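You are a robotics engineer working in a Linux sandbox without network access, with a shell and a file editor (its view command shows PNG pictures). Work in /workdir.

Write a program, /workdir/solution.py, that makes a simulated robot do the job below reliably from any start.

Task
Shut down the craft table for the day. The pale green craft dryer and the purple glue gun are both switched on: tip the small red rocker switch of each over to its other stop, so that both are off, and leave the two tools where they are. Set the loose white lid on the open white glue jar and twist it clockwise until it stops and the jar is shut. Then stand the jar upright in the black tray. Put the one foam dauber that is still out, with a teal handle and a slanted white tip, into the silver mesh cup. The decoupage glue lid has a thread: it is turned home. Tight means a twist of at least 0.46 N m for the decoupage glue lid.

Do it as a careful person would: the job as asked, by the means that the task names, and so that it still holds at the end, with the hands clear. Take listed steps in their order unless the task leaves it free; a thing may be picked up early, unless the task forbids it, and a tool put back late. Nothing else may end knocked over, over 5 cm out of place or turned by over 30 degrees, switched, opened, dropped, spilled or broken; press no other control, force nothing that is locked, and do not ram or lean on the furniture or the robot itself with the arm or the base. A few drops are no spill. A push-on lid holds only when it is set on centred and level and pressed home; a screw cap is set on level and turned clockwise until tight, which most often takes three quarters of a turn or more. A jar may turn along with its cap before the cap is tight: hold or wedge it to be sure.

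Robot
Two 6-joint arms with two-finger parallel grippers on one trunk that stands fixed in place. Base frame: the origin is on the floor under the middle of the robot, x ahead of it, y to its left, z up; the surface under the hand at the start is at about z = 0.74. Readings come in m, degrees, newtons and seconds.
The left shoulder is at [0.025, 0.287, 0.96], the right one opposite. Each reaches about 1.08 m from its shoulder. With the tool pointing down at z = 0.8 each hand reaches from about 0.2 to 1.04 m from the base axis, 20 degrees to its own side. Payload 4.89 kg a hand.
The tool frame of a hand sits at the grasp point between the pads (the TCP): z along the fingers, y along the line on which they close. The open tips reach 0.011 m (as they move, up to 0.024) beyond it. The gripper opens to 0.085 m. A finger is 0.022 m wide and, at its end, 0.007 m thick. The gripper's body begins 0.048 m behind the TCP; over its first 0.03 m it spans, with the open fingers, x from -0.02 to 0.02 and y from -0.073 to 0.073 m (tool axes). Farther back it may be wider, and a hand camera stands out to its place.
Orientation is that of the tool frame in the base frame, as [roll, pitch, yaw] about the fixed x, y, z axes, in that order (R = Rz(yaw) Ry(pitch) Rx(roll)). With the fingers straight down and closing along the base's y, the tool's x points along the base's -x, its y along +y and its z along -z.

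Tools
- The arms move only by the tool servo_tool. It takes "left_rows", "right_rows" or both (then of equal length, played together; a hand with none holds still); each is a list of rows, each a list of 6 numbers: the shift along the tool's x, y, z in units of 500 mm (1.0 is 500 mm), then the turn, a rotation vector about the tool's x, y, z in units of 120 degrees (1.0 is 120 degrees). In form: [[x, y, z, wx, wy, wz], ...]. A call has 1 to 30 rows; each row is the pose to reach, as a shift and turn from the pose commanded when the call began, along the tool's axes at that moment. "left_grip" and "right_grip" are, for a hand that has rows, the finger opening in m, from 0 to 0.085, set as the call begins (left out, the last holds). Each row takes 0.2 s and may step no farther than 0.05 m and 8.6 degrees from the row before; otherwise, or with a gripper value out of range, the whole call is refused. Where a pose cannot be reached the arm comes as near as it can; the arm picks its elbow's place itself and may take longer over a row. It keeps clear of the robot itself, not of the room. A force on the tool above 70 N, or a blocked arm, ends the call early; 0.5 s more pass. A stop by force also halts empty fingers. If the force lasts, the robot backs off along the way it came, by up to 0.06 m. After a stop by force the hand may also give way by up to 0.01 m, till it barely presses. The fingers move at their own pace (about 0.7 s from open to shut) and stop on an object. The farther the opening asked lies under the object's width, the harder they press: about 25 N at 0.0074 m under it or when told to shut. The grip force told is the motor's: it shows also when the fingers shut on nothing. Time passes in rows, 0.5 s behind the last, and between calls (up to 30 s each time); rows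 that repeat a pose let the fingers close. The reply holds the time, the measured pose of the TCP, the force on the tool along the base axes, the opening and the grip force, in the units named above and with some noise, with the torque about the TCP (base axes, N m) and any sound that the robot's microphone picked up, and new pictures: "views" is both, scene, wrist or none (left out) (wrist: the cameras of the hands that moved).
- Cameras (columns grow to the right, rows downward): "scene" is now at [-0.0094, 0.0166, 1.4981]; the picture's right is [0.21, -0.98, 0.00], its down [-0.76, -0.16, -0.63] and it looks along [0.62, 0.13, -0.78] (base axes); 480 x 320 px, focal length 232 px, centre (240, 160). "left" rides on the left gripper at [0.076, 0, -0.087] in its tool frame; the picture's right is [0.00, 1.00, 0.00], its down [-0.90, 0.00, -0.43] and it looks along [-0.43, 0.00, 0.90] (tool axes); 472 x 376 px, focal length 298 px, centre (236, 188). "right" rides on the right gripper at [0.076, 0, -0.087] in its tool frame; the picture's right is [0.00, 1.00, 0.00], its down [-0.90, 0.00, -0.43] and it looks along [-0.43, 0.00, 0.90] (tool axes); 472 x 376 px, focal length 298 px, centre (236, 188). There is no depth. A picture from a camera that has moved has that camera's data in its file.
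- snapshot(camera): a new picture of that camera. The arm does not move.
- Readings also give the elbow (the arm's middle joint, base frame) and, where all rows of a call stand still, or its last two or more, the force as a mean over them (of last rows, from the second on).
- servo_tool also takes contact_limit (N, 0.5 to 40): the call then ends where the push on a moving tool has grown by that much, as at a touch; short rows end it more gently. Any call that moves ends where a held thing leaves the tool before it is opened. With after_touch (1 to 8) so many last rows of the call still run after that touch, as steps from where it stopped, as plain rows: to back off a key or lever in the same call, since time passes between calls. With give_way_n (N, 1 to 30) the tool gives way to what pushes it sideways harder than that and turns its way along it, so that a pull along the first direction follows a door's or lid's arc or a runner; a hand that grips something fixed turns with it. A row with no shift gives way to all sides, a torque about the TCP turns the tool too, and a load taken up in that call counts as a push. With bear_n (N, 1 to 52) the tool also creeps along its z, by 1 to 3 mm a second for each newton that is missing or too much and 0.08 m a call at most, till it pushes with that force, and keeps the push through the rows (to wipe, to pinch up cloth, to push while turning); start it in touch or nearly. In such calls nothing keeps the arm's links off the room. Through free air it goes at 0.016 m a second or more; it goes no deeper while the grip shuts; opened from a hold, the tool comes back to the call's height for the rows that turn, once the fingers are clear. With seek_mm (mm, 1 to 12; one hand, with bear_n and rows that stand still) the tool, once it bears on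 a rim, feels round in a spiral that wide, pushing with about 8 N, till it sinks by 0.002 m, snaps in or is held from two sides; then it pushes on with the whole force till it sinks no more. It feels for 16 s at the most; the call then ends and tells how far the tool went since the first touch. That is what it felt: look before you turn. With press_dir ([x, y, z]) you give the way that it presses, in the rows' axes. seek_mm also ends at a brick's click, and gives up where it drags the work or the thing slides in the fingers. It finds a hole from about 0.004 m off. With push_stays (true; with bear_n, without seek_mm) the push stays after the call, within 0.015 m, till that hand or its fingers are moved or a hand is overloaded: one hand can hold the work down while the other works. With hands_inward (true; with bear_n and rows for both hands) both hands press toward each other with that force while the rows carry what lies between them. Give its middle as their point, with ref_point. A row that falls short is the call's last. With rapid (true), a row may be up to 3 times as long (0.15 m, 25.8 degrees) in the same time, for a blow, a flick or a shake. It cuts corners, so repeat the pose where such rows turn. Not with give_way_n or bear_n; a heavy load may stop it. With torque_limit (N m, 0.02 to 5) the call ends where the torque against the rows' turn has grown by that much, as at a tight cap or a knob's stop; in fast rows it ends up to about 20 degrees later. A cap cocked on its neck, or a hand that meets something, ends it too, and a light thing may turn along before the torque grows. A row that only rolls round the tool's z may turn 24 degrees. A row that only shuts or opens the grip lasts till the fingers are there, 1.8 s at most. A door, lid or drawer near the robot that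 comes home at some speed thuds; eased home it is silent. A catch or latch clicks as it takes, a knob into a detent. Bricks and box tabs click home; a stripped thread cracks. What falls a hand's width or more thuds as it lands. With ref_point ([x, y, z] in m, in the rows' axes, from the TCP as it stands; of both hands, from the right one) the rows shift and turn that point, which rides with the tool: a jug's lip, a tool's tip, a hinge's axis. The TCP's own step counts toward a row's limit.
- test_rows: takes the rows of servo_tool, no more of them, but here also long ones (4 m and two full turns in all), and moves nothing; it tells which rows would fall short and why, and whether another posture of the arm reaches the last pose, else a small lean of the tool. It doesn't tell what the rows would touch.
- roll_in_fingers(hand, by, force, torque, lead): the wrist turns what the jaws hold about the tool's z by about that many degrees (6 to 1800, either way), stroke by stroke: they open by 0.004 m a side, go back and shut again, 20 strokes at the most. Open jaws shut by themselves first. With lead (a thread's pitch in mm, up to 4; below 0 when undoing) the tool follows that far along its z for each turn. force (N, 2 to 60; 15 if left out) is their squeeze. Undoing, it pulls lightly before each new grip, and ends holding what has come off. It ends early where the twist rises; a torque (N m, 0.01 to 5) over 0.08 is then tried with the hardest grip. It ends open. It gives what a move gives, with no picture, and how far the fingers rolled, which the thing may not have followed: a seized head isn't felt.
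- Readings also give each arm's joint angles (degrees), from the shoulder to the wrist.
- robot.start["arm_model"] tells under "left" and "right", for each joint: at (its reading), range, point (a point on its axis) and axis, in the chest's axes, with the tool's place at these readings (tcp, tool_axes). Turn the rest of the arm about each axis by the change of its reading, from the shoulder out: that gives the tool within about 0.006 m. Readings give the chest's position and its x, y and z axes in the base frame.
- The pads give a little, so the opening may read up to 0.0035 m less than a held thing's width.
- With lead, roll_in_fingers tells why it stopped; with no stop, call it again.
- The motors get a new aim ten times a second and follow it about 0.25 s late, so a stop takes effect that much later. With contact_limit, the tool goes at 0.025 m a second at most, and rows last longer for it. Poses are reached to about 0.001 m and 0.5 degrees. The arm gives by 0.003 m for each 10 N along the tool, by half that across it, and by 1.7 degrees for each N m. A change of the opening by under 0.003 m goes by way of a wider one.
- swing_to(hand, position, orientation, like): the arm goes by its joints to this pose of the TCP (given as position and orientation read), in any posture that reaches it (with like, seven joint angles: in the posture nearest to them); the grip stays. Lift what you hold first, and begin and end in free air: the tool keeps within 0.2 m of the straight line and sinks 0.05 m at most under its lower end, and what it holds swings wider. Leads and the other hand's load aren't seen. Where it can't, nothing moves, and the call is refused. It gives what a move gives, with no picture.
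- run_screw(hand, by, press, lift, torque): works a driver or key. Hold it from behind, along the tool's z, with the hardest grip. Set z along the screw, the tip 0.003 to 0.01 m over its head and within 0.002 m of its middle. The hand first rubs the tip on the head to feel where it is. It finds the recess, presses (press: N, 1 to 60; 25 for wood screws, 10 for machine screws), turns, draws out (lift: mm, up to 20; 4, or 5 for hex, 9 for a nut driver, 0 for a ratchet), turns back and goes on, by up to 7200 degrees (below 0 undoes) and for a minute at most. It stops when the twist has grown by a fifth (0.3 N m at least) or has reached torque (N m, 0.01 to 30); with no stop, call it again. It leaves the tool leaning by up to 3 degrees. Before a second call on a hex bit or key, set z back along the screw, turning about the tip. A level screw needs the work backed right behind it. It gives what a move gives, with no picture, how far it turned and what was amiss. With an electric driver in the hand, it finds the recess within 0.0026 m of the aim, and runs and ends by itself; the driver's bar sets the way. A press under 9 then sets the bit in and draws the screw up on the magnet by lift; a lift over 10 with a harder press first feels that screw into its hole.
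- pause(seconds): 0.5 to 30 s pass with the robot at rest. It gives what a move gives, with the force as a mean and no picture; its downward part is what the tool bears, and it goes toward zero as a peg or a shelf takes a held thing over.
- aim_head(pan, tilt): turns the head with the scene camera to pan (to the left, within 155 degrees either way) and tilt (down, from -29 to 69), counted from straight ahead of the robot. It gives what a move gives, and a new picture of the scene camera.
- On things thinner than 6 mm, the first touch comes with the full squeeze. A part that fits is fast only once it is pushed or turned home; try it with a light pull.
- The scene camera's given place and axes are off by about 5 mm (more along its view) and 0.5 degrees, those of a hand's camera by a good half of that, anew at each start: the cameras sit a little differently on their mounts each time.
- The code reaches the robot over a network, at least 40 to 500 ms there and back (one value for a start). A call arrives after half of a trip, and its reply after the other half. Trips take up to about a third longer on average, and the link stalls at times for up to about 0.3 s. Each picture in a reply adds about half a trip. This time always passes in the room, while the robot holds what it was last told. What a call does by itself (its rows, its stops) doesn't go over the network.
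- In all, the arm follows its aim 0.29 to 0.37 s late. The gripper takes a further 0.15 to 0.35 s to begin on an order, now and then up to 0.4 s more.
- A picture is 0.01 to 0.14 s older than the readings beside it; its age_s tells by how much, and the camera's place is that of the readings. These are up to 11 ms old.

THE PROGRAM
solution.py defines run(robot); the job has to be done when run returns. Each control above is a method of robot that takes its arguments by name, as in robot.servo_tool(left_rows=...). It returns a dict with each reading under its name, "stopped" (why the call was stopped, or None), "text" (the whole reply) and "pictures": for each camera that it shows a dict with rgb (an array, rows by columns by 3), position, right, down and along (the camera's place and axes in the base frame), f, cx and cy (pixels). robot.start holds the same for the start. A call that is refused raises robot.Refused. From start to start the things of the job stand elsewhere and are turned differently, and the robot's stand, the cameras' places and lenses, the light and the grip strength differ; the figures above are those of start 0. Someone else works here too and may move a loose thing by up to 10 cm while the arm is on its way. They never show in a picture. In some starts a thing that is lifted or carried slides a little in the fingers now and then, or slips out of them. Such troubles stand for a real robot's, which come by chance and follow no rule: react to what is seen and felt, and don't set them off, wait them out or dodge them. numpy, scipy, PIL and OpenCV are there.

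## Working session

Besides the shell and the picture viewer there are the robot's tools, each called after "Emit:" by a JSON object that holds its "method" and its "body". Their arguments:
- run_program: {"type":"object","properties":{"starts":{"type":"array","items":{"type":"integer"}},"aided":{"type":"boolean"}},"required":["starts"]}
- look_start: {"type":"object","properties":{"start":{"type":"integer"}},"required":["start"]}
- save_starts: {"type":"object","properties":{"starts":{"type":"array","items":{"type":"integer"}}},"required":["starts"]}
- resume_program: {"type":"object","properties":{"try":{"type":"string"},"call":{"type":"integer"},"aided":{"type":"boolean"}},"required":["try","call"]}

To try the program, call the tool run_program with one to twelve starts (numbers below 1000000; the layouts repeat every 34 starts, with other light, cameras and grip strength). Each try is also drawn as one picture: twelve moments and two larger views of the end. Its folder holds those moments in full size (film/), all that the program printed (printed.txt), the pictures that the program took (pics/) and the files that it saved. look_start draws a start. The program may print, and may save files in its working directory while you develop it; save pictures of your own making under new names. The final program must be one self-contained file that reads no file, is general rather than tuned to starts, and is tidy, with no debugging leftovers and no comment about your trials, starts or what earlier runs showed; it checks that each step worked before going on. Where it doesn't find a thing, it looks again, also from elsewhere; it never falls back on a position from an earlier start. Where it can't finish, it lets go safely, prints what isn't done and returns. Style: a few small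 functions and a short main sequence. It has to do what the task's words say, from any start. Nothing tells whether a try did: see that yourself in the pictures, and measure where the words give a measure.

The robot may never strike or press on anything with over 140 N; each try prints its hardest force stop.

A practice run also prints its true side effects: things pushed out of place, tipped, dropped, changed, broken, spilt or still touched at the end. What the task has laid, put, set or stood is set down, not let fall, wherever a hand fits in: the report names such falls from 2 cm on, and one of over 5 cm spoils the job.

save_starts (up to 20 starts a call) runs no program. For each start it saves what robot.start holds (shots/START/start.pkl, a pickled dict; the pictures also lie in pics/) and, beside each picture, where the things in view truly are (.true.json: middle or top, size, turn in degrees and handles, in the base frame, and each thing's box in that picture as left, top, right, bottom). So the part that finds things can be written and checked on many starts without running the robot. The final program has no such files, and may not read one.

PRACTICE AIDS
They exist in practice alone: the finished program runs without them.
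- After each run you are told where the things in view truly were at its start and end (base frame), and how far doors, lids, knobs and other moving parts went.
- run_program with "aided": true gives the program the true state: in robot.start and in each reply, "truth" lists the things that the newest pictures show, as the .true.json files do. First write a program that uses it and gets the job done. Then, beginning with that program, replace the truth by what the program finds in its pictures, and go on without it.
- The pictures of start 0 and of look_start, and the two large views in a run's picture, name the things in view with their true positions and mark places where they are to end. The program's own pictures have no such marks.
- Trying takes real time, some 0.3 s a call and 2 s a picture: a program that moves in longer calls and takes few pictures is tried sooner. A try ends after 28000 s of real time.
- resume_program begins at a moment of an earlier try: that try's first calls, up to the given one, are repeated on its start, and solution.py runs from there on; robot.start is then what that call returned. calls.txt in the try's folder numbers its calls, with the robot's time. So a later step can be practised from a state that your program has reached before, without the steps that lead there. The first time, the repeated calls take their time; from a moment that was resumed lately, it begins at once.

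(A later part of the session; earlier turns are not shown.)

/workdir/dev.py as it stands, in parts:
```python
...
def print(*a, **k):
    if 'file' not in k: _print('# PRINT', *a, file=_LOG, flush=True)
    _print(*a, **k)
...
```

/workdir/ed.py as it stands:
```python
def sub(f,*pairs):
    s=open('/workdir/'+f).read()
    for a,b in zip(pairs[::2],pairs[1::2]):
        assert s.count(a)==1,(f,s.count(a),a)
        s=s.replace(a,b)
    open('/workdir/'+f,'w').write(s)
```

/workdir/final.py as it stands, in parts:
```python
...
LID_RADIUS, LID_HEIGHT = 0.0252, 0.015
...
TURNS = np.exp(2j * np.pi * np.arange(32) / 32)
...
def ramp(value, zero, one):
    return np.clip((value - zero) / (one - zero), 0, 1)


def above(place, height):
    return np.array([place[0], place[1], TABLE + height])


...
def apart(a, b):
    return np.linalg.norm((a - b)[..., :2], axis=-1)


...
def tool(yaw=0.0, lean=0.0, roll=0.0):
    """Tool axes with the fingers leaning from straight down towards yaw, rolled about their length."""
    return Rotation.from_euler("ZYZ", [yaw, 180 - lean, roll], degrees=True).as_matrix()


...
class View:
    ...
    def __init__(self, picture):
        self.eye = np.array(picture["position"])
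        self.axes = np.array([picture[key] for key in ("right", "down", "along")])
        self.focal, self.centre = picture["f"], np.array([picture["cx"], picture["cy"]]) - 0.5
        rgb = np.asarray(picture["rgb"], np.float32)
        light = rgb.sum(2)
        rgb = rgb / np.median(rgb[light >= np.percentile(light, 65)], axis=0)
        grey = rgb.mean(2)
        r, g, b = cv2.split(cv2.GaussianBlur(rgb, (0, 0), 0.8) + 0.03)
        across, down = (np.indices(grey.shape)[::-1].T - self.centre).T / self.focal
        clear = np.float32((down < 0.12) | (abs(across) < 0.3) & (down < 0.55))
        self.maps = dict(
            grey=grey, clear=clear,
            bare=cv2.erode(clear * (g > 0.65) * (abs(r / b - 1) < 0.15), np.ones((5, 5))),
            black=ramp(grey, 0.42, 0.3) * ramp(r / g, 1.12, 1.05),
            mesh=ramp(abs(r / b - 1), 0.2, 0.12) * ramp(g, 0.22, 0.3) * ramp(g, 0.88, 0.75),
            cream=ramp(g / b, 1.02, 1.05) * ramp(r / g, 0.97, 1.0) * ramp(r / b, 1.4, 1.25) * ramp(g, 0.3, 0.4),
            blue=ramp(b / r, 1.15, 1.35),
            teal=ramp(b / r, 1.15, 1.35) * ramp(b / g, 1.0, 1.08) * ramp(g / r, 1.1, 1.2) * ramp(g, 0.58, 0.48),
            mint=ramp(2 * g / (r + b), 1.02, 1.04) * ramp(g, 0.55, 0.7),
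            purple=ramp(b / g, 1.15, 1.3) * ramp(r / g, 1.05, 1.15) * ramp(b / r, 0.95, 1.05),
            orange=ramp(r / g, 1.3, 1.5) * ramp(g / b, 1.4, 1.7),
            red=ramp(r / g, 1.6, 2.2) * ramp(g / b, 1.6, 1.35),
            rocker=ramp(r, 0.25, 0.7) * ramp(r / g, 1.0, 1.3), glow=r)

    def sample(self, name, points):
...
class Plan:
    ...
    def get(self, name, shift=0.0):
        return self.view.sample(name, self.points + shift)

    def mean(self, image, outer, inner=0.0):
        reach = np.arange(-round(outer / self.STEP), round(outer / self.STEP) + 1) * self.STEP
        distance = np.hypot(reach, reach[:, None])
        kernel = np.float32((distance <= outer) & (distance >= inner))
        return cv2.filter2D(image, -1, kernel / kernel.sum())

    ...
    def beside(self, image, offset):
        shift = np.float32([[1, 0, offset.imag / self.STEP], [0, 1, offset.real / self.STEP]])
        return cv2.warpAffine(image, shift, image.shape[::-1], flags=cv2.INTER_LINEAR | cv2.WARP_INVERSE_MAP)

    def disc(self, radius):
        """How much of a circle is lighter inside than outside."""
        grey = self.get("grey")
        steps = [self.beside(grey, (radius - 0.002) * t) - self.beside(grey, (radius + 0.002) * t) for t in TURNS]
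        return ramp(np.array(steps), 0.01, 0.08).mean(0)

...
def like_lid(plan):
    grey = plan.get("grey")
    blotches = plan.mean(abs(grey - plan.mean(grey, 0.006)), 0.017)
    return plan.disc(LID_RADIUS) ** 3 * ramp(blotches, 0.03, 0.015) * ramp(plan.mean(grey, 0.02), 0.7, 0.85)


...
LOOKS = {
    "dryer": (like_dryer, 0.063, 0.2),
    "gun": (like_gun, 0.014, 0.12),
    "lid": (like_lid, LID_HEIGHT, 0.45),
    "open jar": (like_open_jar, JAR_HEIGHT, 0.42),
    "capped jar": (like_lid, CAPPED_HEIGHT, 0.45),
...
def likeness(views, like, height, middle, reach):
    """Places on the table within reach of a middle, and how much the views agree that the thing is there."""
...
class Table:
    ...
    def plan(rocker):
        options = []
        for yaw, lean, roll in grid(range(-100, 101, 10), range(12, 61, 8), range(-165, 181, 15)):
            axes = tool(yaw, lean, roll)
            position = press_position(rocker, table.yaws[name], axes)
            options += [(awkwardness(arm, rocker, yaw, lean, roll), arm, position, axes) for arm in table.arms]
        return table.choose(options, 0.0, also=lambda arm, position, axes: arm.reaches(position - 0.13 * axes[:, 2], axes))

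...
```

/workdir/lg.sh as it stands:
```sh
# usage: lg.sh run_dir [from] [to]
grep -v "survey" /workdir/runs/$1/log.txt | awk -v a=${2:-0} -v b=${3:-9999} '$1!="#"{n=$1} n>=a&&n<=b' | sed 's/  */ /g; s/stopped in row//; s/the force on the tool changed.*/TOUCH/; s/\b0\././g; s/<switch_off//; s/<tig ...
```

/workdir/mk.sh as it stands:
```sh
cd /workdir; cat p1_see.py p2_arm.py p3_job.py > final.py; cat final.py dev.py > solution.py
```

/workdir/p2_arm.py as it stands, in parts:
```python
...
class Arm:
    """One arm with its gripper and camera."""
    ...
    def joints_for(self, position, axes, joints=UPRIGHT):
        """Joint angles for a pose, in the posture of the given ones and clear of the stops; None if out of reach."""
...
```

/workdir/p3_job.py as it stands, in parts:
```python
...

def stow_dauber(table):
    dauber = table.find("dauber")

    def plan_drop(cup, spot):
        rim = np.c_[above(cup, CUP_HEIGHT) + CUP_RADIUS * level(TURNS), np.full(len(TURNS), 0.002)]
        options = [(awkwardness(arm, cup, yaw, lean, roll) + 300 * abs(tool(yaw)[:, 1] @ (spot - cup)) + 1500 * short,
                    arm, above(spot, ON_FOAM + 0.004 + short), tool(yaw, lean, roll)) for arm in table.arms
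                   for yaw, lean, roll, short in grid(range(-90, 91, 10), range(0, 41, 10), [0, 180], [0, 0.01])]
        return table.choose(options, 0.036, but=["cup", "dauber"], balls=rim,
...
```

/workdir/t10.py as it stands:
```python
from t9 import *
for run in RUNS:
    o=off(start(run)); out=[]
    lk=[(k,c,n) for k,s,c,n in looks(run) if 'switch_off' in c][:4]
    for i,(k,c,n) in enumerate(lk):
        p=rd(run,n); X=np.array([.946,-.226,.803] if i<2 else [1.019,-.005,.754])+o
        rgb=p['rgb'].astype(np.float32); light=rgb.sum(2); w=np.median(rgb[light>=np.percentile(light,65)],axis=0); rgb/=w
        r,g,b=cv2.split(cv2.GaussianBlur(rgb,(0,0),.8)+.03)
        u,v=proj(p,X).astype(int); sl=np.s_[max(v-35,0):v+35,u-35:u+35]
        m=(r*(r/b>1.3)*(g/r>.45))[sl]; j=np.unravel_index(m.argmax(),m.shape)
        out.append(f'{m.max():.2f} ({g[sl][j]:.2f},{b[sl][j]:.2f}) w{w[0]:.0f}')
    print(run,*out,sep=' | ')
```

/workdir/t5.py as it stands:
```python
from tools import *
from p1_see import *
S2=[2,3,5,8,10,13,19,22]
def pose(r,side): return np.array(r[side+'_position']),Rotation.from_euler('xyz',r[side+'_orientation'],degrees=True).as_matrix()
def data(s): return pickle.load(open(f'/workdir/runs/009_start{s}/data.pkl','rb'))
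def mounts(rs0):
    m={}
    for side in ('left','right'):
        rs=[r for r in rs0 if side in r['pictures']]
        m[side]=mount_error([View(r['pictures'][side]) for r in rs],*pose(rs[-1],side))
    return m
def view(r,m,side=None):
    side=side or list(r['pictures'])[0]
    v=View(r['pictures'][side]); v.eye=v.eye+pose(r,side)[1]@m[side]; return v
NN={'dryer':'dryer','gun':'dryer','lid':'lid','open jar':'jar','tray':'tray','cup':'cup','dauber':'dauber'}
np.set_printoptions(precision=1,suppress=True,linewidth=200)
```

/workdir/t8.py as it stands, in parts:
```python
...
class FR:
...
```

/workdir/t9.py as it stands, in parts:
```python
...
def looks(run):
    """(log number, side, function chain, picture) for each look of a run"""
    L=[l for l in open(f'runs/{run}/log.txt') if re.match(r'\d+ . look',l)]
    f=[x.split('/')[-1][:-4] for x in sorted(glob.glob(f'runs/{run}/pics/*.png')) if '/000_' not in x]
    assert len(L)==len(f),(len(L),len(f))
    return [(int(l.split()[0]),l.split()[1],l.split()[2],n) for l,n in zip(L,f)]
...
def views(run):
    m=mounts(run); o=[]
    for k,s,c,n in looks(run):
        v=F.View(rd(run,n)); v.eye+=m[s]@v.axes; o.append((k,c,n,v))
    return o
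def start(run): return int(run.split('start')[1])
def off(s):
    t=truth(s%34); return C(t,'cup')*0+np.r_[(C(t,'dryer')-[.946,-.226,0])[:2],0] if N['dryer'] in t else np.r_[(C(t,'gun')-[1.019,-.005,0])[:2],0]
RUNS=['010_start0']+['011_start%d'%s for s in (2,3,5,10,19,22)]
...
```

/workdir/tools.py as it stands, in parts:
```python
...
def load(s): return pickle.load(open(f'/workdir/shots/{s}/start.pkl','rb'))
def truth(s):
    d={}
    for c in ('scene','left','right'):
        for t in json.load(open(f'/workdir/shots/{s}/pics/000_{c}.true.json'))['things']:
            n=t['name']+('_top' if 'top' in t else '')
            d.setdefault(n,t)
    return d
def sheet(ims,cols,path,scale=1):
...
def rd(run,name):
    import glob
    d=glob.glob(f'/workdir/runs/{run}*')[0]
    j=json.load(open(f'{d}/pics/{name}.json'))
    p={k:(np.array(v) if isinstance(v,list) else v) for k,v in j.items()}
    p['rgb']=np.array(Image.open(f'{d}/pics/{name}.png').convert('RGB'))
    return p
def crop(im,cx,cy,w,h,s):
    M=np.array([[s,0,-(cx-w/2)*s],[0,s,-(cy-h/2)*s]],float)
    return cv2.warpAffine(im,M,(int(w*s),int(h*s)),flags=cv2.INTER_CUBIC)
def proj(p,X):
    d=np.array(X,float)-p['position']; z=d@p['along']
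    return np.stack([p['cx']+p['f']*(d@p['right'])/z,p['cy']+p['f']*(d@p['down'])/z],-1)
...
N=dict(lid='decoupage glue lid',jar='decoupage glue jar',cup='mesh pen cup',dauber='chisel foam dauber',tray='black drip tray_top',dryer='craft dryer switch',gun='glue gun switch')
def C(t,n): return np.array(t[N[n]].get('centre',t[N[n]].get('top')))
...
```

```bash
cd /workdir; python3 - <<'E'
from ed import sub
sub('t10.py',"m=(r*(r/b>1.3)*(g/r>.45))[sl]","m=cv2.erode(np.minimum(r-.5*b,g),np.ones((3,3)))[sl]")
E
python3 t10.py | sed 's/ ([^)]*) w[0-9]*//g'; sed -i 's/np.minimum(r-.5\*b,g)/np.minimum(r-b,.5*g)/' t10.py;  python3 t10.py | sed 's/ ([^)]*) w[0-9]*//g';  sed -i 's/np.minimum(r-b,.5\*g)/r*(r>1.25*b)*(g>.5*r)/' t10.py;  python3 t10.py | sed 's/ ([^)]*) w[0-9]*//g'
```

```text
010_start0 | 1.16 | 0.62 | 1.03 | 0.62
011_start2 | 1.11 | 0.71 | 1.00 | 0.61
011_start3 | 0.95 | 0.73 | 0.92 | 0.63
011_start5 | 1.10 | 0.69 | 0.97 | 0.67
011_start10 | 1.10 | 0.67 | 1.07 | 0.60
011_start19 | 0.99 | 0.65 | 1.02 | 0.66
011_start22 | 1.13 | 0.67 | 1.02 | 0.61
010_start0 | 0.58 | 0.31 | 0.53 | 0.30
011_start2 | 0.56 | 0.29 | 0.53 | 0.27
011_start3 | 0.47 | 0.29 | 0.49 | 0.28
011_start5 | 0.57 | 0.30 | 0.49 | 0.31
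011_start10 | 0.55 | 0.29 | 0.54 | 0.26
011_start19 | 0.51 | 0.33 | 0.53 | 0.29
011_start22 | 0.56 | 0.31 | 0.53 | 0.24
010_start0 | 1.78 | 1.01 | 1.53 | 0.94
011_start2 | 1.61 | 1.08 | 1.47 | 0.95
011_start3 | 1.42 | 1.09 | 1.36 | 1.02
011_start5 | 1.59 | 1.10 | 1.40 | 1.04
011_start10 | 1.67 | 1.04 | 1.59 | 0.96
011_start19 | 1.47 | 1.04 | 1.52 | 1.02
011_start22 | 1.64 | 1.05 | 1.51 | 0.96
```

```bash
cd /workdir; cat > t11.py <<'E'
from t8 import *
A=F.Arm(FR(19),'left'); print(A.model['range'].T)
for z in (.868,.92,.94,.97):
    j=A.joints_for(np.array([.974,.26,z]),F.tool(-90,52,30)); print(z,j)
for x in (.96,.94,.9): print(x,A.joints_for(np.array([x,.26,.97]),F.tool(-90,52,30)))
print(A.joints_for(np.array([.975,.154,.786]),F.tool(-90,52,30)))
E
python3 t11.py
```

```text
[[-170.  -95.    0.    2.  -66. -170. -175.]
 [ 170.  112.    0.  164.  273.  170.  175.]]
0.868 [ -10.4   77.5    0.    14.4   79.    39.2 -136.5]
0.92 None
0.94 None
0.97 None
0.96 None
0.94 [ -10.8   63.7    0.    27.2   77.5   39.3 -137.2]
0.9 [ -11.3   54.4    0.    44.9   85.4   39.4 -137.9]
[  -3.7   83.3    0.    16.5   95.1   38.2 -126. ]
```

```bash
cd /workdir; grep -h "spot capped" runs/01[01]*/log.txt | grep -c None; for r in 010_start0 011_start{2,3,5,10,22}; do echo $r $(grep "spot capped" runs/$r/log.txt | awk '{print $NF}'); done; sh lg.sh 011_start10 68 82; cat > t12.py <<'E'
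from t9 import *
ims=[]
for run in RUNS:
    if '19' in run: continue
    s=start(run); jar=C(truth(s),'jar'); 
    lk=[(k,c,n) for k,s,c,n in looks(run) if c.startswith('look<set_lid') or c.startswith('look<tighten') or 'approach<stow_jar' in c]
    for k,c,n in (lk[:3]+lk[-1:]):
        p=rd(run,n); uv=proj(p,[jar[0],jar[1],.841]); im=crop(p['rgb'],uv[0],uv[1],120,120,2); cv2.putText(im,f'{s}:{k}',(5,20),0,.6,(255,255,0),2); ims.append(im)
sheet(ims,8,'o.png')
E
python3 t12.py
```

```text
12
010_start0 0.4 0.6 0.84 0.84 0.57 0.58
011_start2 0.49 0.4 0.8 0.77 0.79 0.75 0.84
011_start3 0.37 0.76 0.36 0.6 0.68 0.49 0.84
011_start5 0.38 0.47 0.2 0.88 0.34 0.47 0.29 0.44
011_start10 0.49 0.84 0.06 0.75 0.06 0.86 0.06 0.71 0.06 0.79 0.07
011_start22 0.44 0.83 0.84 0.84 0.79 0.84 0.84 0.83 0.83 0.84
68 l move<settle<seat_lid [ .5228 -.1431 .8655] F [-.1 -.7 -.1] Tz -.02 w .0496 23.6 
69 l move<seat_lid [ .5227 -.1435 .8517] F [.7 .3 1. ] Tz .01 w .0496 24.1  6 (left hand): TOUCH
70 l grip [ .5226 -.1435 .8517] F [-1. .4 . ] Tz .01 w .07 .0 
71 l move [ .5227 -.1422 .9514] F [ .5 -.1 -.6] Tz -.02 w .0853 .1 
72 l look [ .5226 -.1421 .9512] F [ . -.9 .1] Tz .02 w .0853 .1 
# spot capped jar [ .523 -.1431 .841 ] score .84
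# choose left [ .523 -.1431 .794 ] yaw/lean/roll -50 78 180 cpu .0
73 l move<travel<park<clear_hands [ .5235 -.1429 .9696] F [ .2 -.2 . ] Tz -.01 w .0853 .2 
74 l move<travel<park<clear_hands [.3604 .4209 1.0964] F [-.6 -.6 .7] Tz .0 w .0853 .0 
75 l swing [ .4667 -.076 1.0426] F [-.3 -.2 -.4] Tz -.02 w .085 .0 
76 l move [ .4653 -.077 .8963] F [ .6 -.3 .9] Tz .01 w .085 .1 
77 l move<settle [ .4658 -.0744 .8089] F [ .5 -.3 .1] Tz .02 w .0852 .1 
78 l move<settle [ .4672 -.0752 .8123] F [ .5 -.1 -.2] Tz .03 w .085 .0 
79 r move<travel [ .5215 -.1422 1.0412] F [-1.1 -.1 .9] Tz .01 w .0844 .0 
80 r move<travel [ .5233 -.143 .951 ] F [.3 .2 .5] Tz .01 w .0844 .0 
81 r look [ .5232 -.143 .9511] F [-.5 1. -.2] Tz -.01 w .0844 .1 
# spot capped jar None score .06
# PRINT Setback: the capped jar is not to be seen
# spot dryer [ .891 -.1745 .803 ] 8 score .74
# spot gun [.967 .047 .754] score .71
# spot lid None score .25
# spot open jar None score .21
# spot capped jar [ .5218 -.1422 .841 ] score .75
# spot tray [ .3061 -.0207 .748 ] score .63
# spot cup [.8178 .289 .843 ] score .73
# spot dauber [ .649 -.0519 .766 ] score .47
# choose left [ .5218 -.1422 .794 ] yaw/lean/roll -50 78 180 cpu .0
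```

View /workdir/o.png

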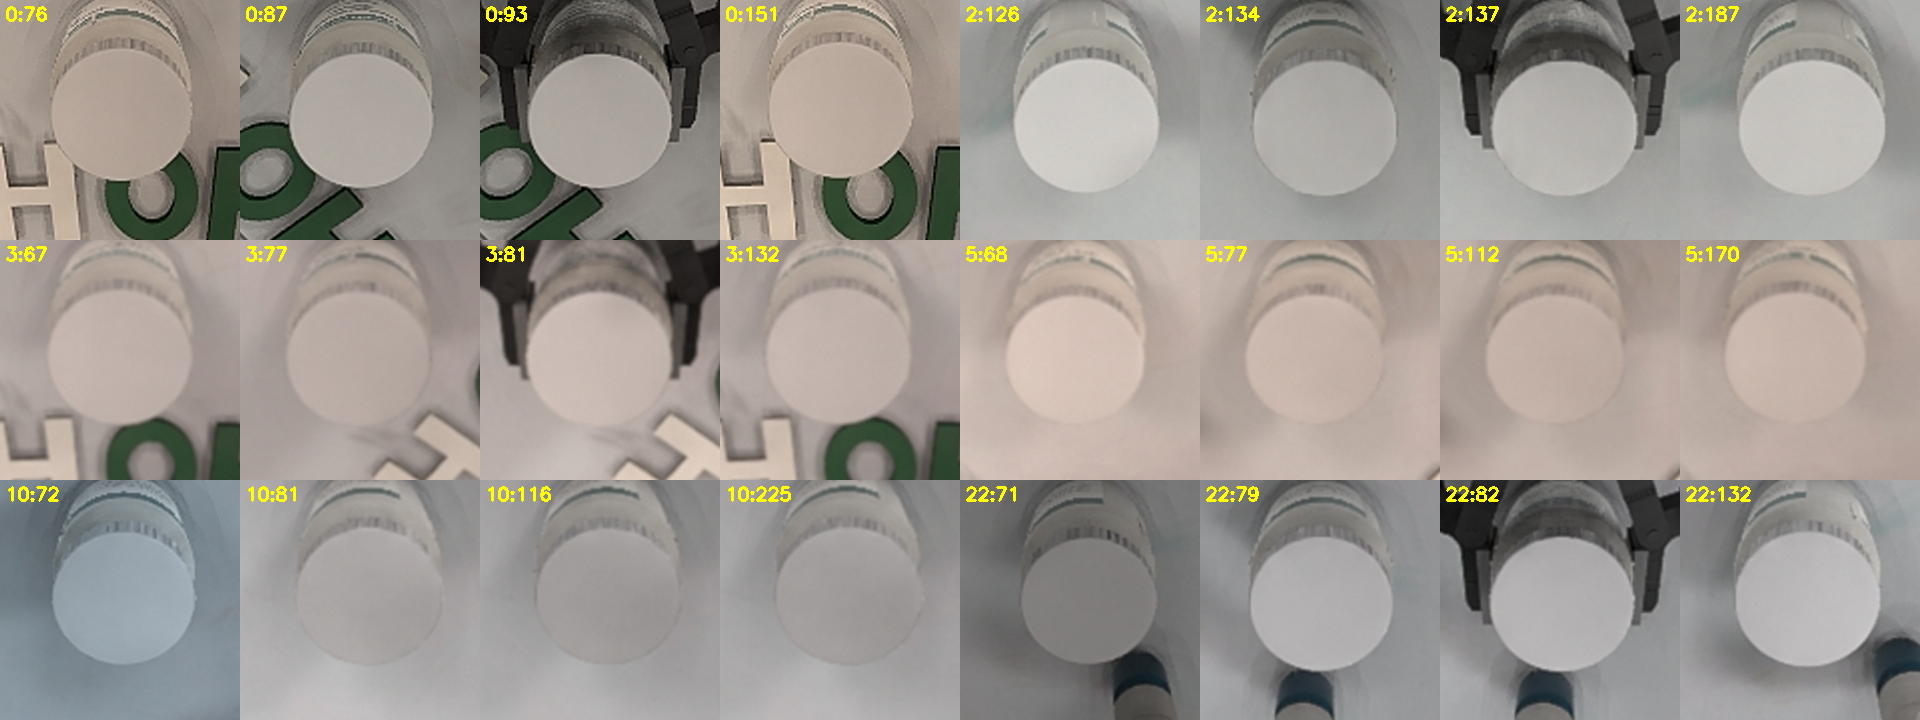

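```bash
cd /workdir; cat > t13.py <<'E'
from t9 import *
from final import ramp,TURNS,LID_RADIUS,apart,above,ndimage
import pickle,os
def collect():
    D=[]
    for run in RUNS:
        if '19' in run: continue
        s=start(run); t=truth(s); jar=C(t,'jar'); V=views(run)
        k0=[k for k,c,n,v in V if c.startswith('look<set_lid')][0]
        k1=[k for k,c,n,v in V if c.startswith('look<stow_jar')]; k1=k1[0] if k1 else 999
        for k,c,n,v in V:
            if 'survey' in c or 'switch' in c or 'dauber' in c: continue
            loc=(above(jar,.101)-v.eye)@v.axes.T
            if np.hypot(*loc[:2])/loc[2]>.5 or k>=k1: continue
            v.maps={m:v.maps[m] for m in('grey','clear')}
            D.append((s,k,k>=k0,jar,v))
    return D
if not os.path.exists('cap.pkl'): pickle.dump(collect(),open('cap.pkl','wb'))
D=pickle.load(open('cap.pkl','rb'))
def test(like):
    pos,neg,opn=[],[],[]
    for s,k,cap,jar,v in D:
        P,S=F.likeness([v],like,.101,jar,.14); near=apart(P,jar)<.008
        (pos if cap else opn).append(S[near].max()); neg.append(S[apart(P,jar)>.015].max())
    print(' pos',np.sort(pos)[:12],'\n neg',np.sort(neg)[::-1][:6],' open',np.sort(opn)[::-1][:4],len(opn))
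def mk(lo,hi,w,sig,pw,rr=.002):
    def like(plan):
        plan.view.maps['soft']=cv2.GaussianBlur(plan.view.maps['grey'],(0,0),sig)
        grey=plan.get('soft')
        st=np.array([plan.beside(grey,(LID_RADIUS-rr)*t)-plan.beside(grey,(LID_RADIUS+rr)*t) for t in TURNS])
        d=np.maximum(ramp(st,.01,.06),w*ramp(abs(st),lo,hi)).mean(0)
        bl=plan.mean(abs(grey-plan.mean(grey,.006)),.02)
        return d**pw*ramp(bl,.02,.008)*ramp(plan.mean(grey,.02),.7,.85)
    return like
if __name__=='__main__':
    test(F.like_lid)
    for a in [(.005,.025,.8,1.2,3),(.005,.02,1,1.2,3),(.003,.015,1,1.5,3),(.003,.015,1,1.2,3,.0015)]:
        print(a); test(mk(*a))
E
python3 t13.py
```

```text
 pos [0.05 0.05 0.06 0.06 0.07 0.27 0.3  0.33 0.43 0.44 0.49 0.56] 
 neg [0.48 0.26 0.25 0.25 0.24 0.23]  open [0. 0. 0. 0.] 7
(0.005, 0.025, 0.8, 1.2, 3)
 pos [0.36 0.38 0.38 0.39 0.41 0.5  0.57 0.61 0.68 0.69 0.7  0.74] 
 neg [0.43 0.37 0.36 0.3  0.29 0.27]  open [0. 0. 0. 0.] 7
(0.005, 0.02, 1, 1.2, 3)
 pos [0.6  0.61 0.61 0.62 0.67 0.69 0.82 0.82 0.83 0.84 0.84 0.84] 
 neg [0.59 0.58 0.57 0.57 0.56 0.56]  open [0. 0. 0. 0.] 7
(0.003, 0.015, 1, 1.5, 3)
 pos [0.65 0.67 0.68 0.71 0.72 0.77 0.84 0.84 0.84 0.84 0.84 0.84] 
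 neg [0.74 0.74 0.71 0.71 0.7  0.68]  open [0. 0. 0. 0.] 7
(0.003, 0.015, 1, 1.2, 3, 0.0015)
 pos [0.61 0.64 0.65 0.69 0.71 0.76 0.83 0.83 0.84 0.84 0.84 0.84] 
 neg [0.59 0.59 0.58 0.58 0.57 0.56]  open [0. 0. 0. 0.] 7
```

```bash
cd /workdir; cat > t14.py <<'E'
from t13 import *
def mk(lo,hi,w,sig,pw,rr=.002,mode=0):
    def like(plan):
        plan.view.maps['soft']=cv2.GaussianBlur(plan.view.maps['grey'],(0,0),sig)
        grey=plan.get('soft')
        g=[np.array([plan.beside(grey,(LID_RADIUS+e*rr)*t) for t in TURNS]) for e in (-3,-1,1,3)]
        st=g[1]-g[2]
        e=abs(st)-(abs(g[0]-g[1]) if mode==0 else np.minimum(abs(g[0]-g[1]),abs(g[2]-g[3]))*2 if mode==1 else 2*abs(g[0]-g[1]))
        d=np.maximum(ramp(st,.01,.06),w*ramp(e,lo,hi)).mean(0)
        bl=plan.mean(abs(grey-plan.mean(grey,.006)),.02)
        return d**pw*ramp(bl,.02,.008)*ramp(plan.mean(grey,.02),.7,.85)
    return like
if __name__=='__main__':
    for a in [(.002,.015,1,1.2,3),(.002,.015,1,1.2,3,.002,1),(.0,.012,1,1.2,3,.002,2),(.0,.01,1,1.5,3,.002,2),(.0,.012,1,1.2,3,.0015,2)]:
        print(a); test(mk(*a))
E
python3 t14.py
```

```text
(0.002, 0.015, 1, 1.2, 3)
 pos [0.52 0.53 0.53 0.55 0.56 0.57 0.6  0.6  0.69 0.74 0.74 0.76] 
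 neg [0.54 0.4  0.37 0.3  0.27 0.26]  open [0. 0. 0. 0.] 7
(0.002, 0.015, 1, 1.2, 3, 0.002, 1)
 pos [0.44 0.48 0.49 0.5  0.52 0.55 0.55 0.58 0.62 0.7  0.74 0.76] 
 neg [0.47 0.35 0.33 0.26 0.25 0.24]  open [0. 0. 0. 0.] 7
(0.0, 0.012, 1, 1.2, 3, 0.002, 2)
 pos [0.41 0.43 0.43 0.43 0.5  0.51 0.52 0.53 0.53 0.61 0.68 0.71] 
 neg [0.49 0.36 0.32 0.26 0.25 0.24]  open [0. 0. 0. 0.] 7
(0.0, 0.01, 1, 1.5, 3, 0.002, 2)
 pos [0.39 0.41 0.42 0.43 0.48 0.5  0.51 0.52 0.55 0.57 0.68 0.69] 
 neg [0.5  0.36 0.35 0.26 0.25 0.24]  open [0. 0. 0. 0.] 7
(0.0, 0.012, 1, 1.2, 3, 0.0015, 2)
 pos [0.28 0.33 0.37 0.39 0.39 0.4  0.41 0.42 0.42 0.51 0.59 0.63] 
 neg [0.36 0.34 0.26 0.18 0.17 0.17]  open [0. 0. 0. 0.] 7
```

```bash
cd /workdir; sh lg.sh 011_start2 52 126 130 | grep -v "^# spot \(dry\|gun\|tray\|cup\|daub\)" | sed 's/ Tz [-.0-9]* / /'
```

```text
52 l move<travel<approach [.6111 .0307 .9695] F [.5 .5 1. ] w .0852 .0 
53 l move<travel<approach [.6124 .0304 .854 ] F [.5 .3 . ] w .0852 .0 
54 l look<approach [.6124 .0305 .8542] F [-.7 .2 -.4] w .0852 .1 
# spot lid [.61 .0294 .755 ] score .84
# fit grey [.6103 .0295 .755 ] .0 moved [.2783 .0513]
55 l move<settle [.6105 .0296 .7649] F [ .7 -.1 . ] w .07 .1 
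56 l grip<take [.6105 .0296 .7649] F [.2 .1 .3] w .05 42.5 
57 l move<travel<approach [.61 .0297 .9704] F [ .1 -.2 -.2] w .05 42.8 
58 l move<travel<approach [.4739 .0121 .9705] F [.2 .1 .6] w .05 42.8 
59 l move<travel<approach [.474 .0119 .9525] F [-.2 . -.7] w .05 42.3 
60 l look<approach [.4741 .012 .9524] F [ .2 -.1 .8] w .05 42.7 
# spot open jar [.4732 .0119 .836 ] score .73
# fit grey [.4726 .0126 .836 ] .0 moved [-.6813 .7436]
61 l move<settle<seat_lid [.4726 .0135 .8653] F [.1 .3 . ] w .05 42.4 
62 l move<seat_lid [.4735 .0133 .8603] F [-.2 .4 -.1] w .05 42.7  4 (left hand): TOUCH
63 l move<seat_lid [.4727 .0123 .8706] F [.5 .2 1.5] w .05 42.5 
64 l move<settle<seat_lid [.4708 .0131 .8652] F [ .1 . -.3] w .05 42.6 
65 l move<seat_lid [.4707 .0131 .861 ] F [ .2 -.1 .8] w .05 42.1  4 (left hand): TOUCH
66 l move<seat_lid [.471 .013 .8696] F [.7 .7 .8] w .05 42.6 
67 l move<settle<seat_lid [.4744 .0124 .8648] F [-.7 .4 -.5] w .05 42.2 
68 l move<seat_lid [.474 .0125 .8608] F [.1 1. 1.8] w .05 42.5  4 (left hand): TOUCH
69 l move<seat_lid [.4752 .0128 .87 ] F [-.1 .8 .7] w .05 42.6 
70 l move<settle<seat_lid [.474 .0142 .8651] F [-.5 -.5 .1] w .05 42.3 
71 l move<seat_lid [.4736 .014 .8609] F [ .9 -.4 1.2] w .05 42.6  4 (left hand): TOUCH
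72 l move<seat_lid [.4726 .0137 .8701] F [.7 .3 . ] w .05 42.4 
73 l move<settle<seat_lid [.472 .011 .8649] F [ .9 -.1 -.4] w .05 42.5 
74 l move<seat_lid [.4721 .0107 .861 ] F [ 1.1 -1.2 1.6] w .05 42.3  3 (left hand): TOUCH
75 l move<seat_lid [.4719 .0118 .8694] F [ .8 .4 -.4] w .05 42.6 
76 l move<settle<seat_lid [.4696 .014 .8649] F [-.4 .4 .4] w .05 42.8 
77 l move<seat_lid [.4698 .0139 .8609] F [-.4 .2 1.3] w .05 42.4  3 (left hand): TOUCH
78 l move<seat_lid [.4697 .0139 .8702] F [ .4 .2 -.7] w .05 42.6 
79 l move<settle<seat_lid [.4757 .0119 .8654] F [.7 .9 .2] w .05 42.3 
80 l move<seat_lid [.4754 .0119 .8609] F [-.3 .4 1.5] w .05 42.1  3 (left hand): TOUCH
81 l move<seat_lid [.4763 .0123 .87 ] F [-.2 -1.4 -.9] w .05 42.0 
# PRINT Setback: the lid does not go on
# spot lid [.6105 .0294 .755 ] score .91
# spot open jar [.4726 .0128 .836 ] score .82
# spot capped jar None score .4
# choose left [.6105 .0294 .7645] yaw/lean/roll -15 0 0 cpu .0
112 l move<travel<approach [.6105 .0291 .9694] F [ .2 . -.1] w .0853 .1 
113 l move<travel<approach [.6109 .0297 .8545] F [-.3 -.3 -.1] w .0853 .1 
114 l look<approach [.6109 .0297 .8546] F [-.2 -.3 .1] w .0853 .2 
# spot lid [.6094 .0294 .755 ] score .84
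# fit grey [.6097 .0297 .755 ] .0 moved [.2509 .2618]
115 l move<settle [.6088 .03 .7641] F [-.7 .6 .4] w .0704 .0 
116 l move<settle [.6088 .03 .7642] F [-.1 -.5 .1] w .0704 .2 
117 l grip<take [.6088 .03 .7642] F [ . -.2 . ] w .0498 42.1 
118 l move<travel<approach [.609 .0305 .9699] F [-.2 .3 -.3] w .0498 42.2 
119 l move<travel<approach [.4728 .0125 .9701] F [-1.1 -1. . ] w .0498 42.1 
120 l move<travel<approach [.4728 .0131 .9521] F [ .1 .4 -.7] w .0498 42.5 
121 l look<approach [.4728 .0131 .9521] F [. .8 .1] w .0498 41.9 
# spot open jar [.4724 .0127 .836 ] score .77
# fit grey [.4724 .0124 .836 ] .0 moved [-.0385 -.2756]
122 l move<settle<seat_lid [.4717 .0128 .8655] F [-.6 .6 -.4] w .0498 42.1 
123 l move<seat_lid [.4718 .0129 .8516] F [-.2 -.2 .9] w .0498 41.8  6 (left hand): TOUCH
124 l grip [.4717 .0129 .8516] F [ 1.3 -.1 .3] w .0709 .0 
125 l move [.4708 .012 .9499] F [-.3 -.1 .6] w .0854 .0 
126 l look [.4708 .012 .9496] F [ .7 -.5 .3] w .0854 .1 
# spot capped jar [.4724 .0125 .841 ] score .8
# choose right [.4724 .0125 .794 ] yaw/lean/roll 50 78 180 cpu .0
```

```bash
cd /workdir; cat > t15.py <<'E'
from t9 import *
ims=[]
for run in RUNS:
    L=[l for l in open(f'runs/{run}/log.txt') if re.match(r'\d+ . look',l)]
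    for l,(k,s,c,n) in zip(L,looks(run)):
        if 'approach<set_lid' in c and float(l.split(' w ')[1].split()[0])<.06:
            im=crop(rd(run,n)['rgb'],236,250,280,250,1.6); cv2.putText(im,f'{start(run)}:{k}',(5,20),0,.6,(255,255,0),2); ims.append(im)
sheet(ims,4,'o.png')
E
python3 t15.py
```

```text
(no output)
```

View /workdir/o.png

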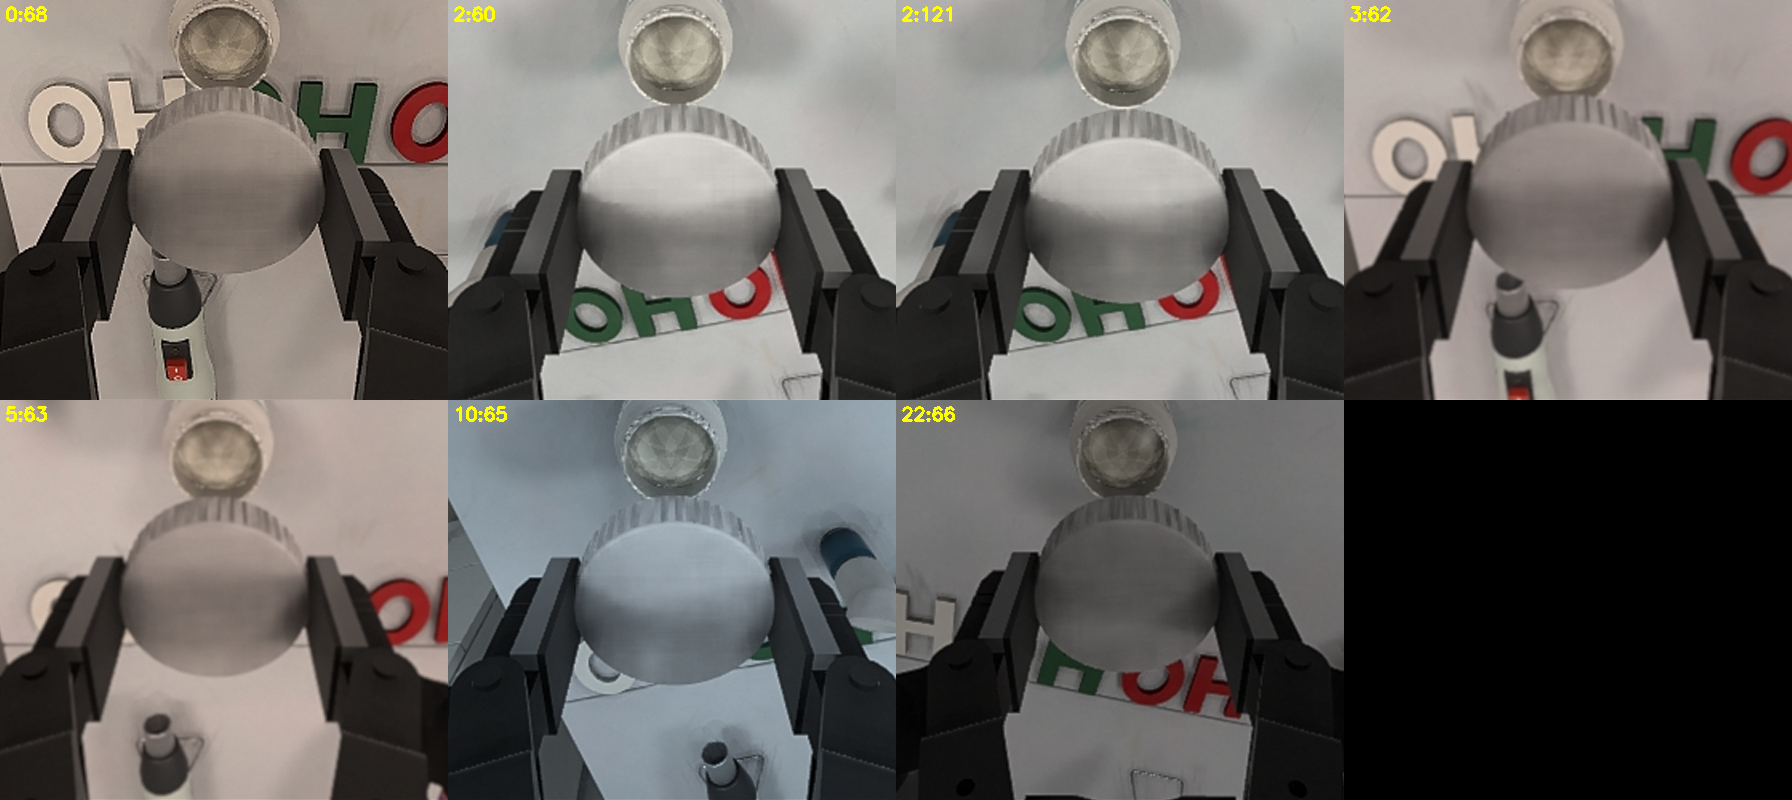

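```bash
cd /workdir; cat > t16.py <<'E'
from t9 import *
ims=[]
for run in ['010_start0','011_start2','011_start5','011_start22']:
    for k,s,c,n in looks(run):
        if c.startswith('look<stow_jar'):
            im=rd(run,n)['rgb']; cv2.putText(im,f'{start(run)}:{k}',(5,20),0,.6,(255,255,0),2); ims.append(im)
for run in ['010_start0','011_start2']:
    k,s,c,n=looks(run)[-1]; ims.append(rd(run,n)['rgb'])
for k,s,c,n in looks('011_start22'):
    if 'stow_dauber' in c and k<180: ims.append(rd('011_start22',n)['rgb'])
sheet(ims,4,'o.png')
E
python3 t16.py
```

```text
(no output)
```

View /workdir/o.png

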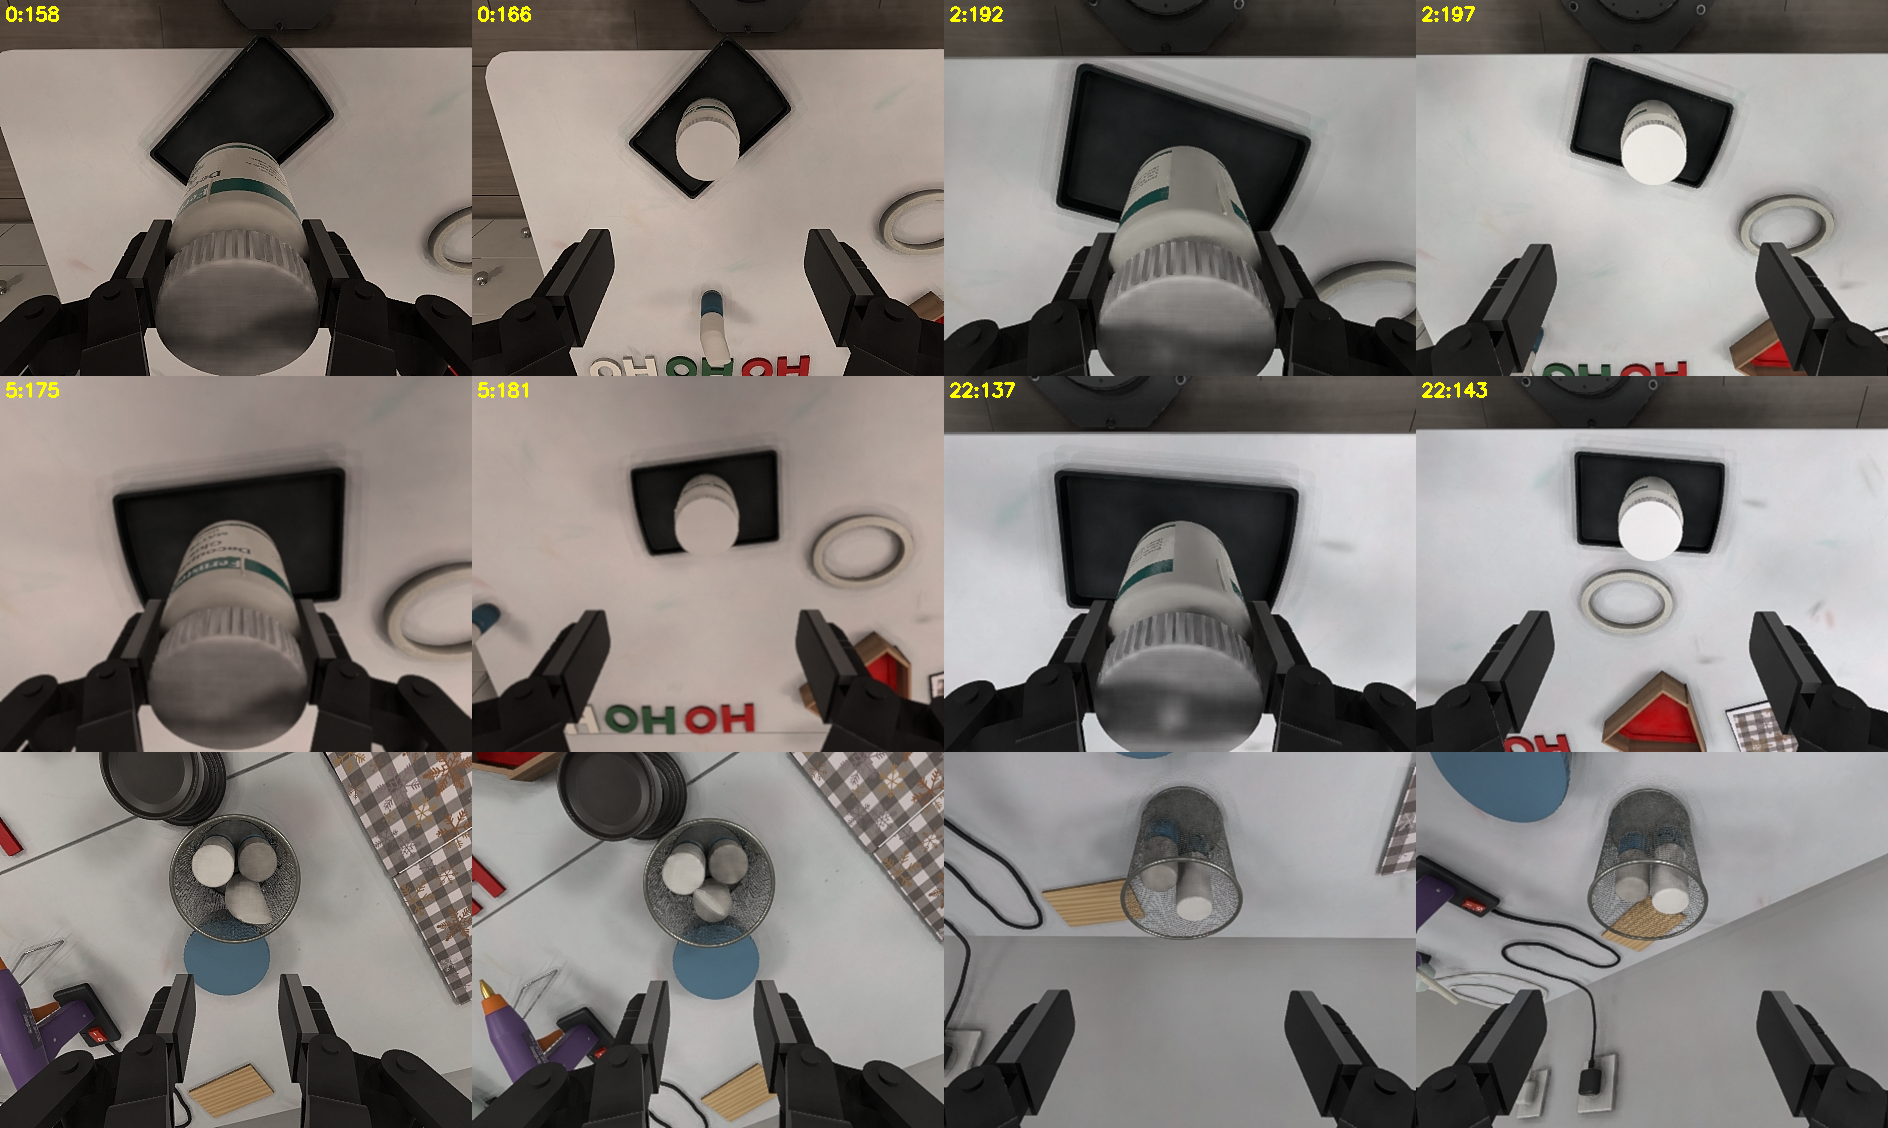

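```bash
cd /workdir; python3 - <<'E'
from ed import sub
sub('p1_see.py','''        grey = self.get("grey")
        steps = [self.beside(grey, (radius - 0.002) * t) - self.beside(grey, (radius + 0.002) * t) for t in TURNS]
        return ramp(np.array(steps), 0.01, 0.08).mean(0)''','''        grey = self.get("soft")
        core, inner, outer = (np.array([self.beside(grey, (radius + e) * t) for t in TURNS]) for e in (-0.006, -0.002, 0.002))
        crisp = ramp(abs(inner - outer) - abs(core - inner), 0.002, 0.015)
        return np.maximum(ramp(inner - outer, 0.01, 0.06), crisp).mean(0)''',
'How much of a circle is lighter inside than outside.','How much of a circle is lighter inside than outside, or has a faint but crisp edge.',
'''    grey = plan.get("grey")
    blotches = plan.mean(abs(grey - plan.mean(grey, 0.006)), 0.017)
    return plan.disc(LID_RADIUS) ** 3 * ramp(blotches, 0.03, 0.015) * ramp(plan.mean(grey, 0.02), 0.7, 0.85)''',
'''    grey = plan.get("soft")
    blotches = plan.mean(abs(grey - plan.mean(grey, 0.006)), 0.02)
    return plan.disc(LID_RADIUS) ** 3 * ramp(blotches, 0.02, 0.008) * ramp(plan.mean(grey, 0.02), 0.7, 0.85)''',
'grey=grey, clear=clear,','grey=grey, soft=cv2.GaussianBlur(grey, (0, 0), 1.2), clear=clear,',
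'ramp(r / g, 1.0, 1.3), glow=r)','ramp(r / g, 1.0, 1.3),\n            lamp=cv2.erode(np.minimum(r - b, g / 2), np.ones((3, 3))))')
E
sh mk.sh; cat > t17.py <<'E'
from t9 import *
from final import *
import final as F
def first_survey(run):
    V=views(run); return [v for k,c,n,v in V[:10]],V
if __name__=='__main__':
  for run in RUNS:
    s=start(run); t=truth(s); S,V=first_survey(run); out=[]
    for name,key in (('lid','lid'),('capped jar',None),('dauber','dauber')):
        like,h,least=LOOKS[name]; P,sc=likeness(S,like,h,np.array([.7,0,0]),.55)
        if key:
            c=C(t,key) if N[key] in t else np.array([.66,-.02,0])+off(s); near=apart(P,c)<.02; out.append(f'{name} {sc[near].max():.2f}/{(sc*(apart(P,c)>.04)).max():.2f}')
        else: out.append(f'cap {sc.max():.2f}')
        if name=='dauber':
            per=[likeness([v],like,h,c,.02)[1].max() for v in S]; out.append(str(np.round(per,1)))
    print(s,*out)
E
python3 t17.py
```

```text
0 lid 0.96/0.63 cap 0.53 dauber 0.47/0.04 [0.  0.5 0.  0.2 0.  0.6 0.1 0.4 0.  0. ]
2 lid 0.91/0.61 cap 0.54 dauber 0.42/0.12 [0.  0.6 0.  0.4 0.  0.5 0.  0.2 0.  0. ]
3 lid 0.93/0.62 cap 0.46 dauber 0.00/0.02 [0.1 0.  0.  0.  0.  0.  0.  0.  0.  0. ]
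5 lid 0.93/0.66 cap 0.43 dauber 0.41/0.05 [0.  0.  0.  0.  0.  0.  0.6 0.  0.  0. ]
10 lid 0.94/0.56 cap 0.56 dauber 0.43/0.10 [0.  0.4 0.  0.4 0.  0.  0.2 0.6 0.  0. ]
19 lid 0.95/0.67 cap 0.49 dauber 0.47/0.07 [0.  0.5 0.  0.3 0.  0.6 0.1 0.3 0.  0. ]
22 lid 0.94/0.58 cap 0.54 dauber 0.38/0.19 [0.  0.3 0.  0.  0.  0.2 0.  0.5 0.  0. ]
```

```bash
cd /workdir; cat > t18.py <<'E'
from t17 import *
ims=[]
for run in RUNS[:6]:
    s=start(run); t=truth(s); S,V=first_survey(run); c=np.array([.66,-.02,0])+off(s)
    for name in ('lid','capped jar'):
        like,h,least=LOOKS[name]; P,sc=likeness(S,like,h,np.array([.7,0,0]),.55)
        if name=='lid': sc=sc*(apart(P,c)>.04)
        p=P[np.unravel_index(sc.argmax(),sc.shape)]; per=[likeness([v],like,h,p,.004)[1].max() for v in S]; i=int(np.argmax(per))
        pic=rd(run,V[i][2]); uv=proj(pic,above(p,h)); im=crop(pic['rgb'],uv[0],uv[1],90,90,2.5); cv2.putText(im,f'{s} {name[:3]} {sc.max():.2f} n{sum(x>.3 for x in per)}',(5,20),0,.6,(255,0,0),2); ims.append(im)
sheet(ims,6,'o.png')
E
python3 t18.py
```

```text
(no output)
```

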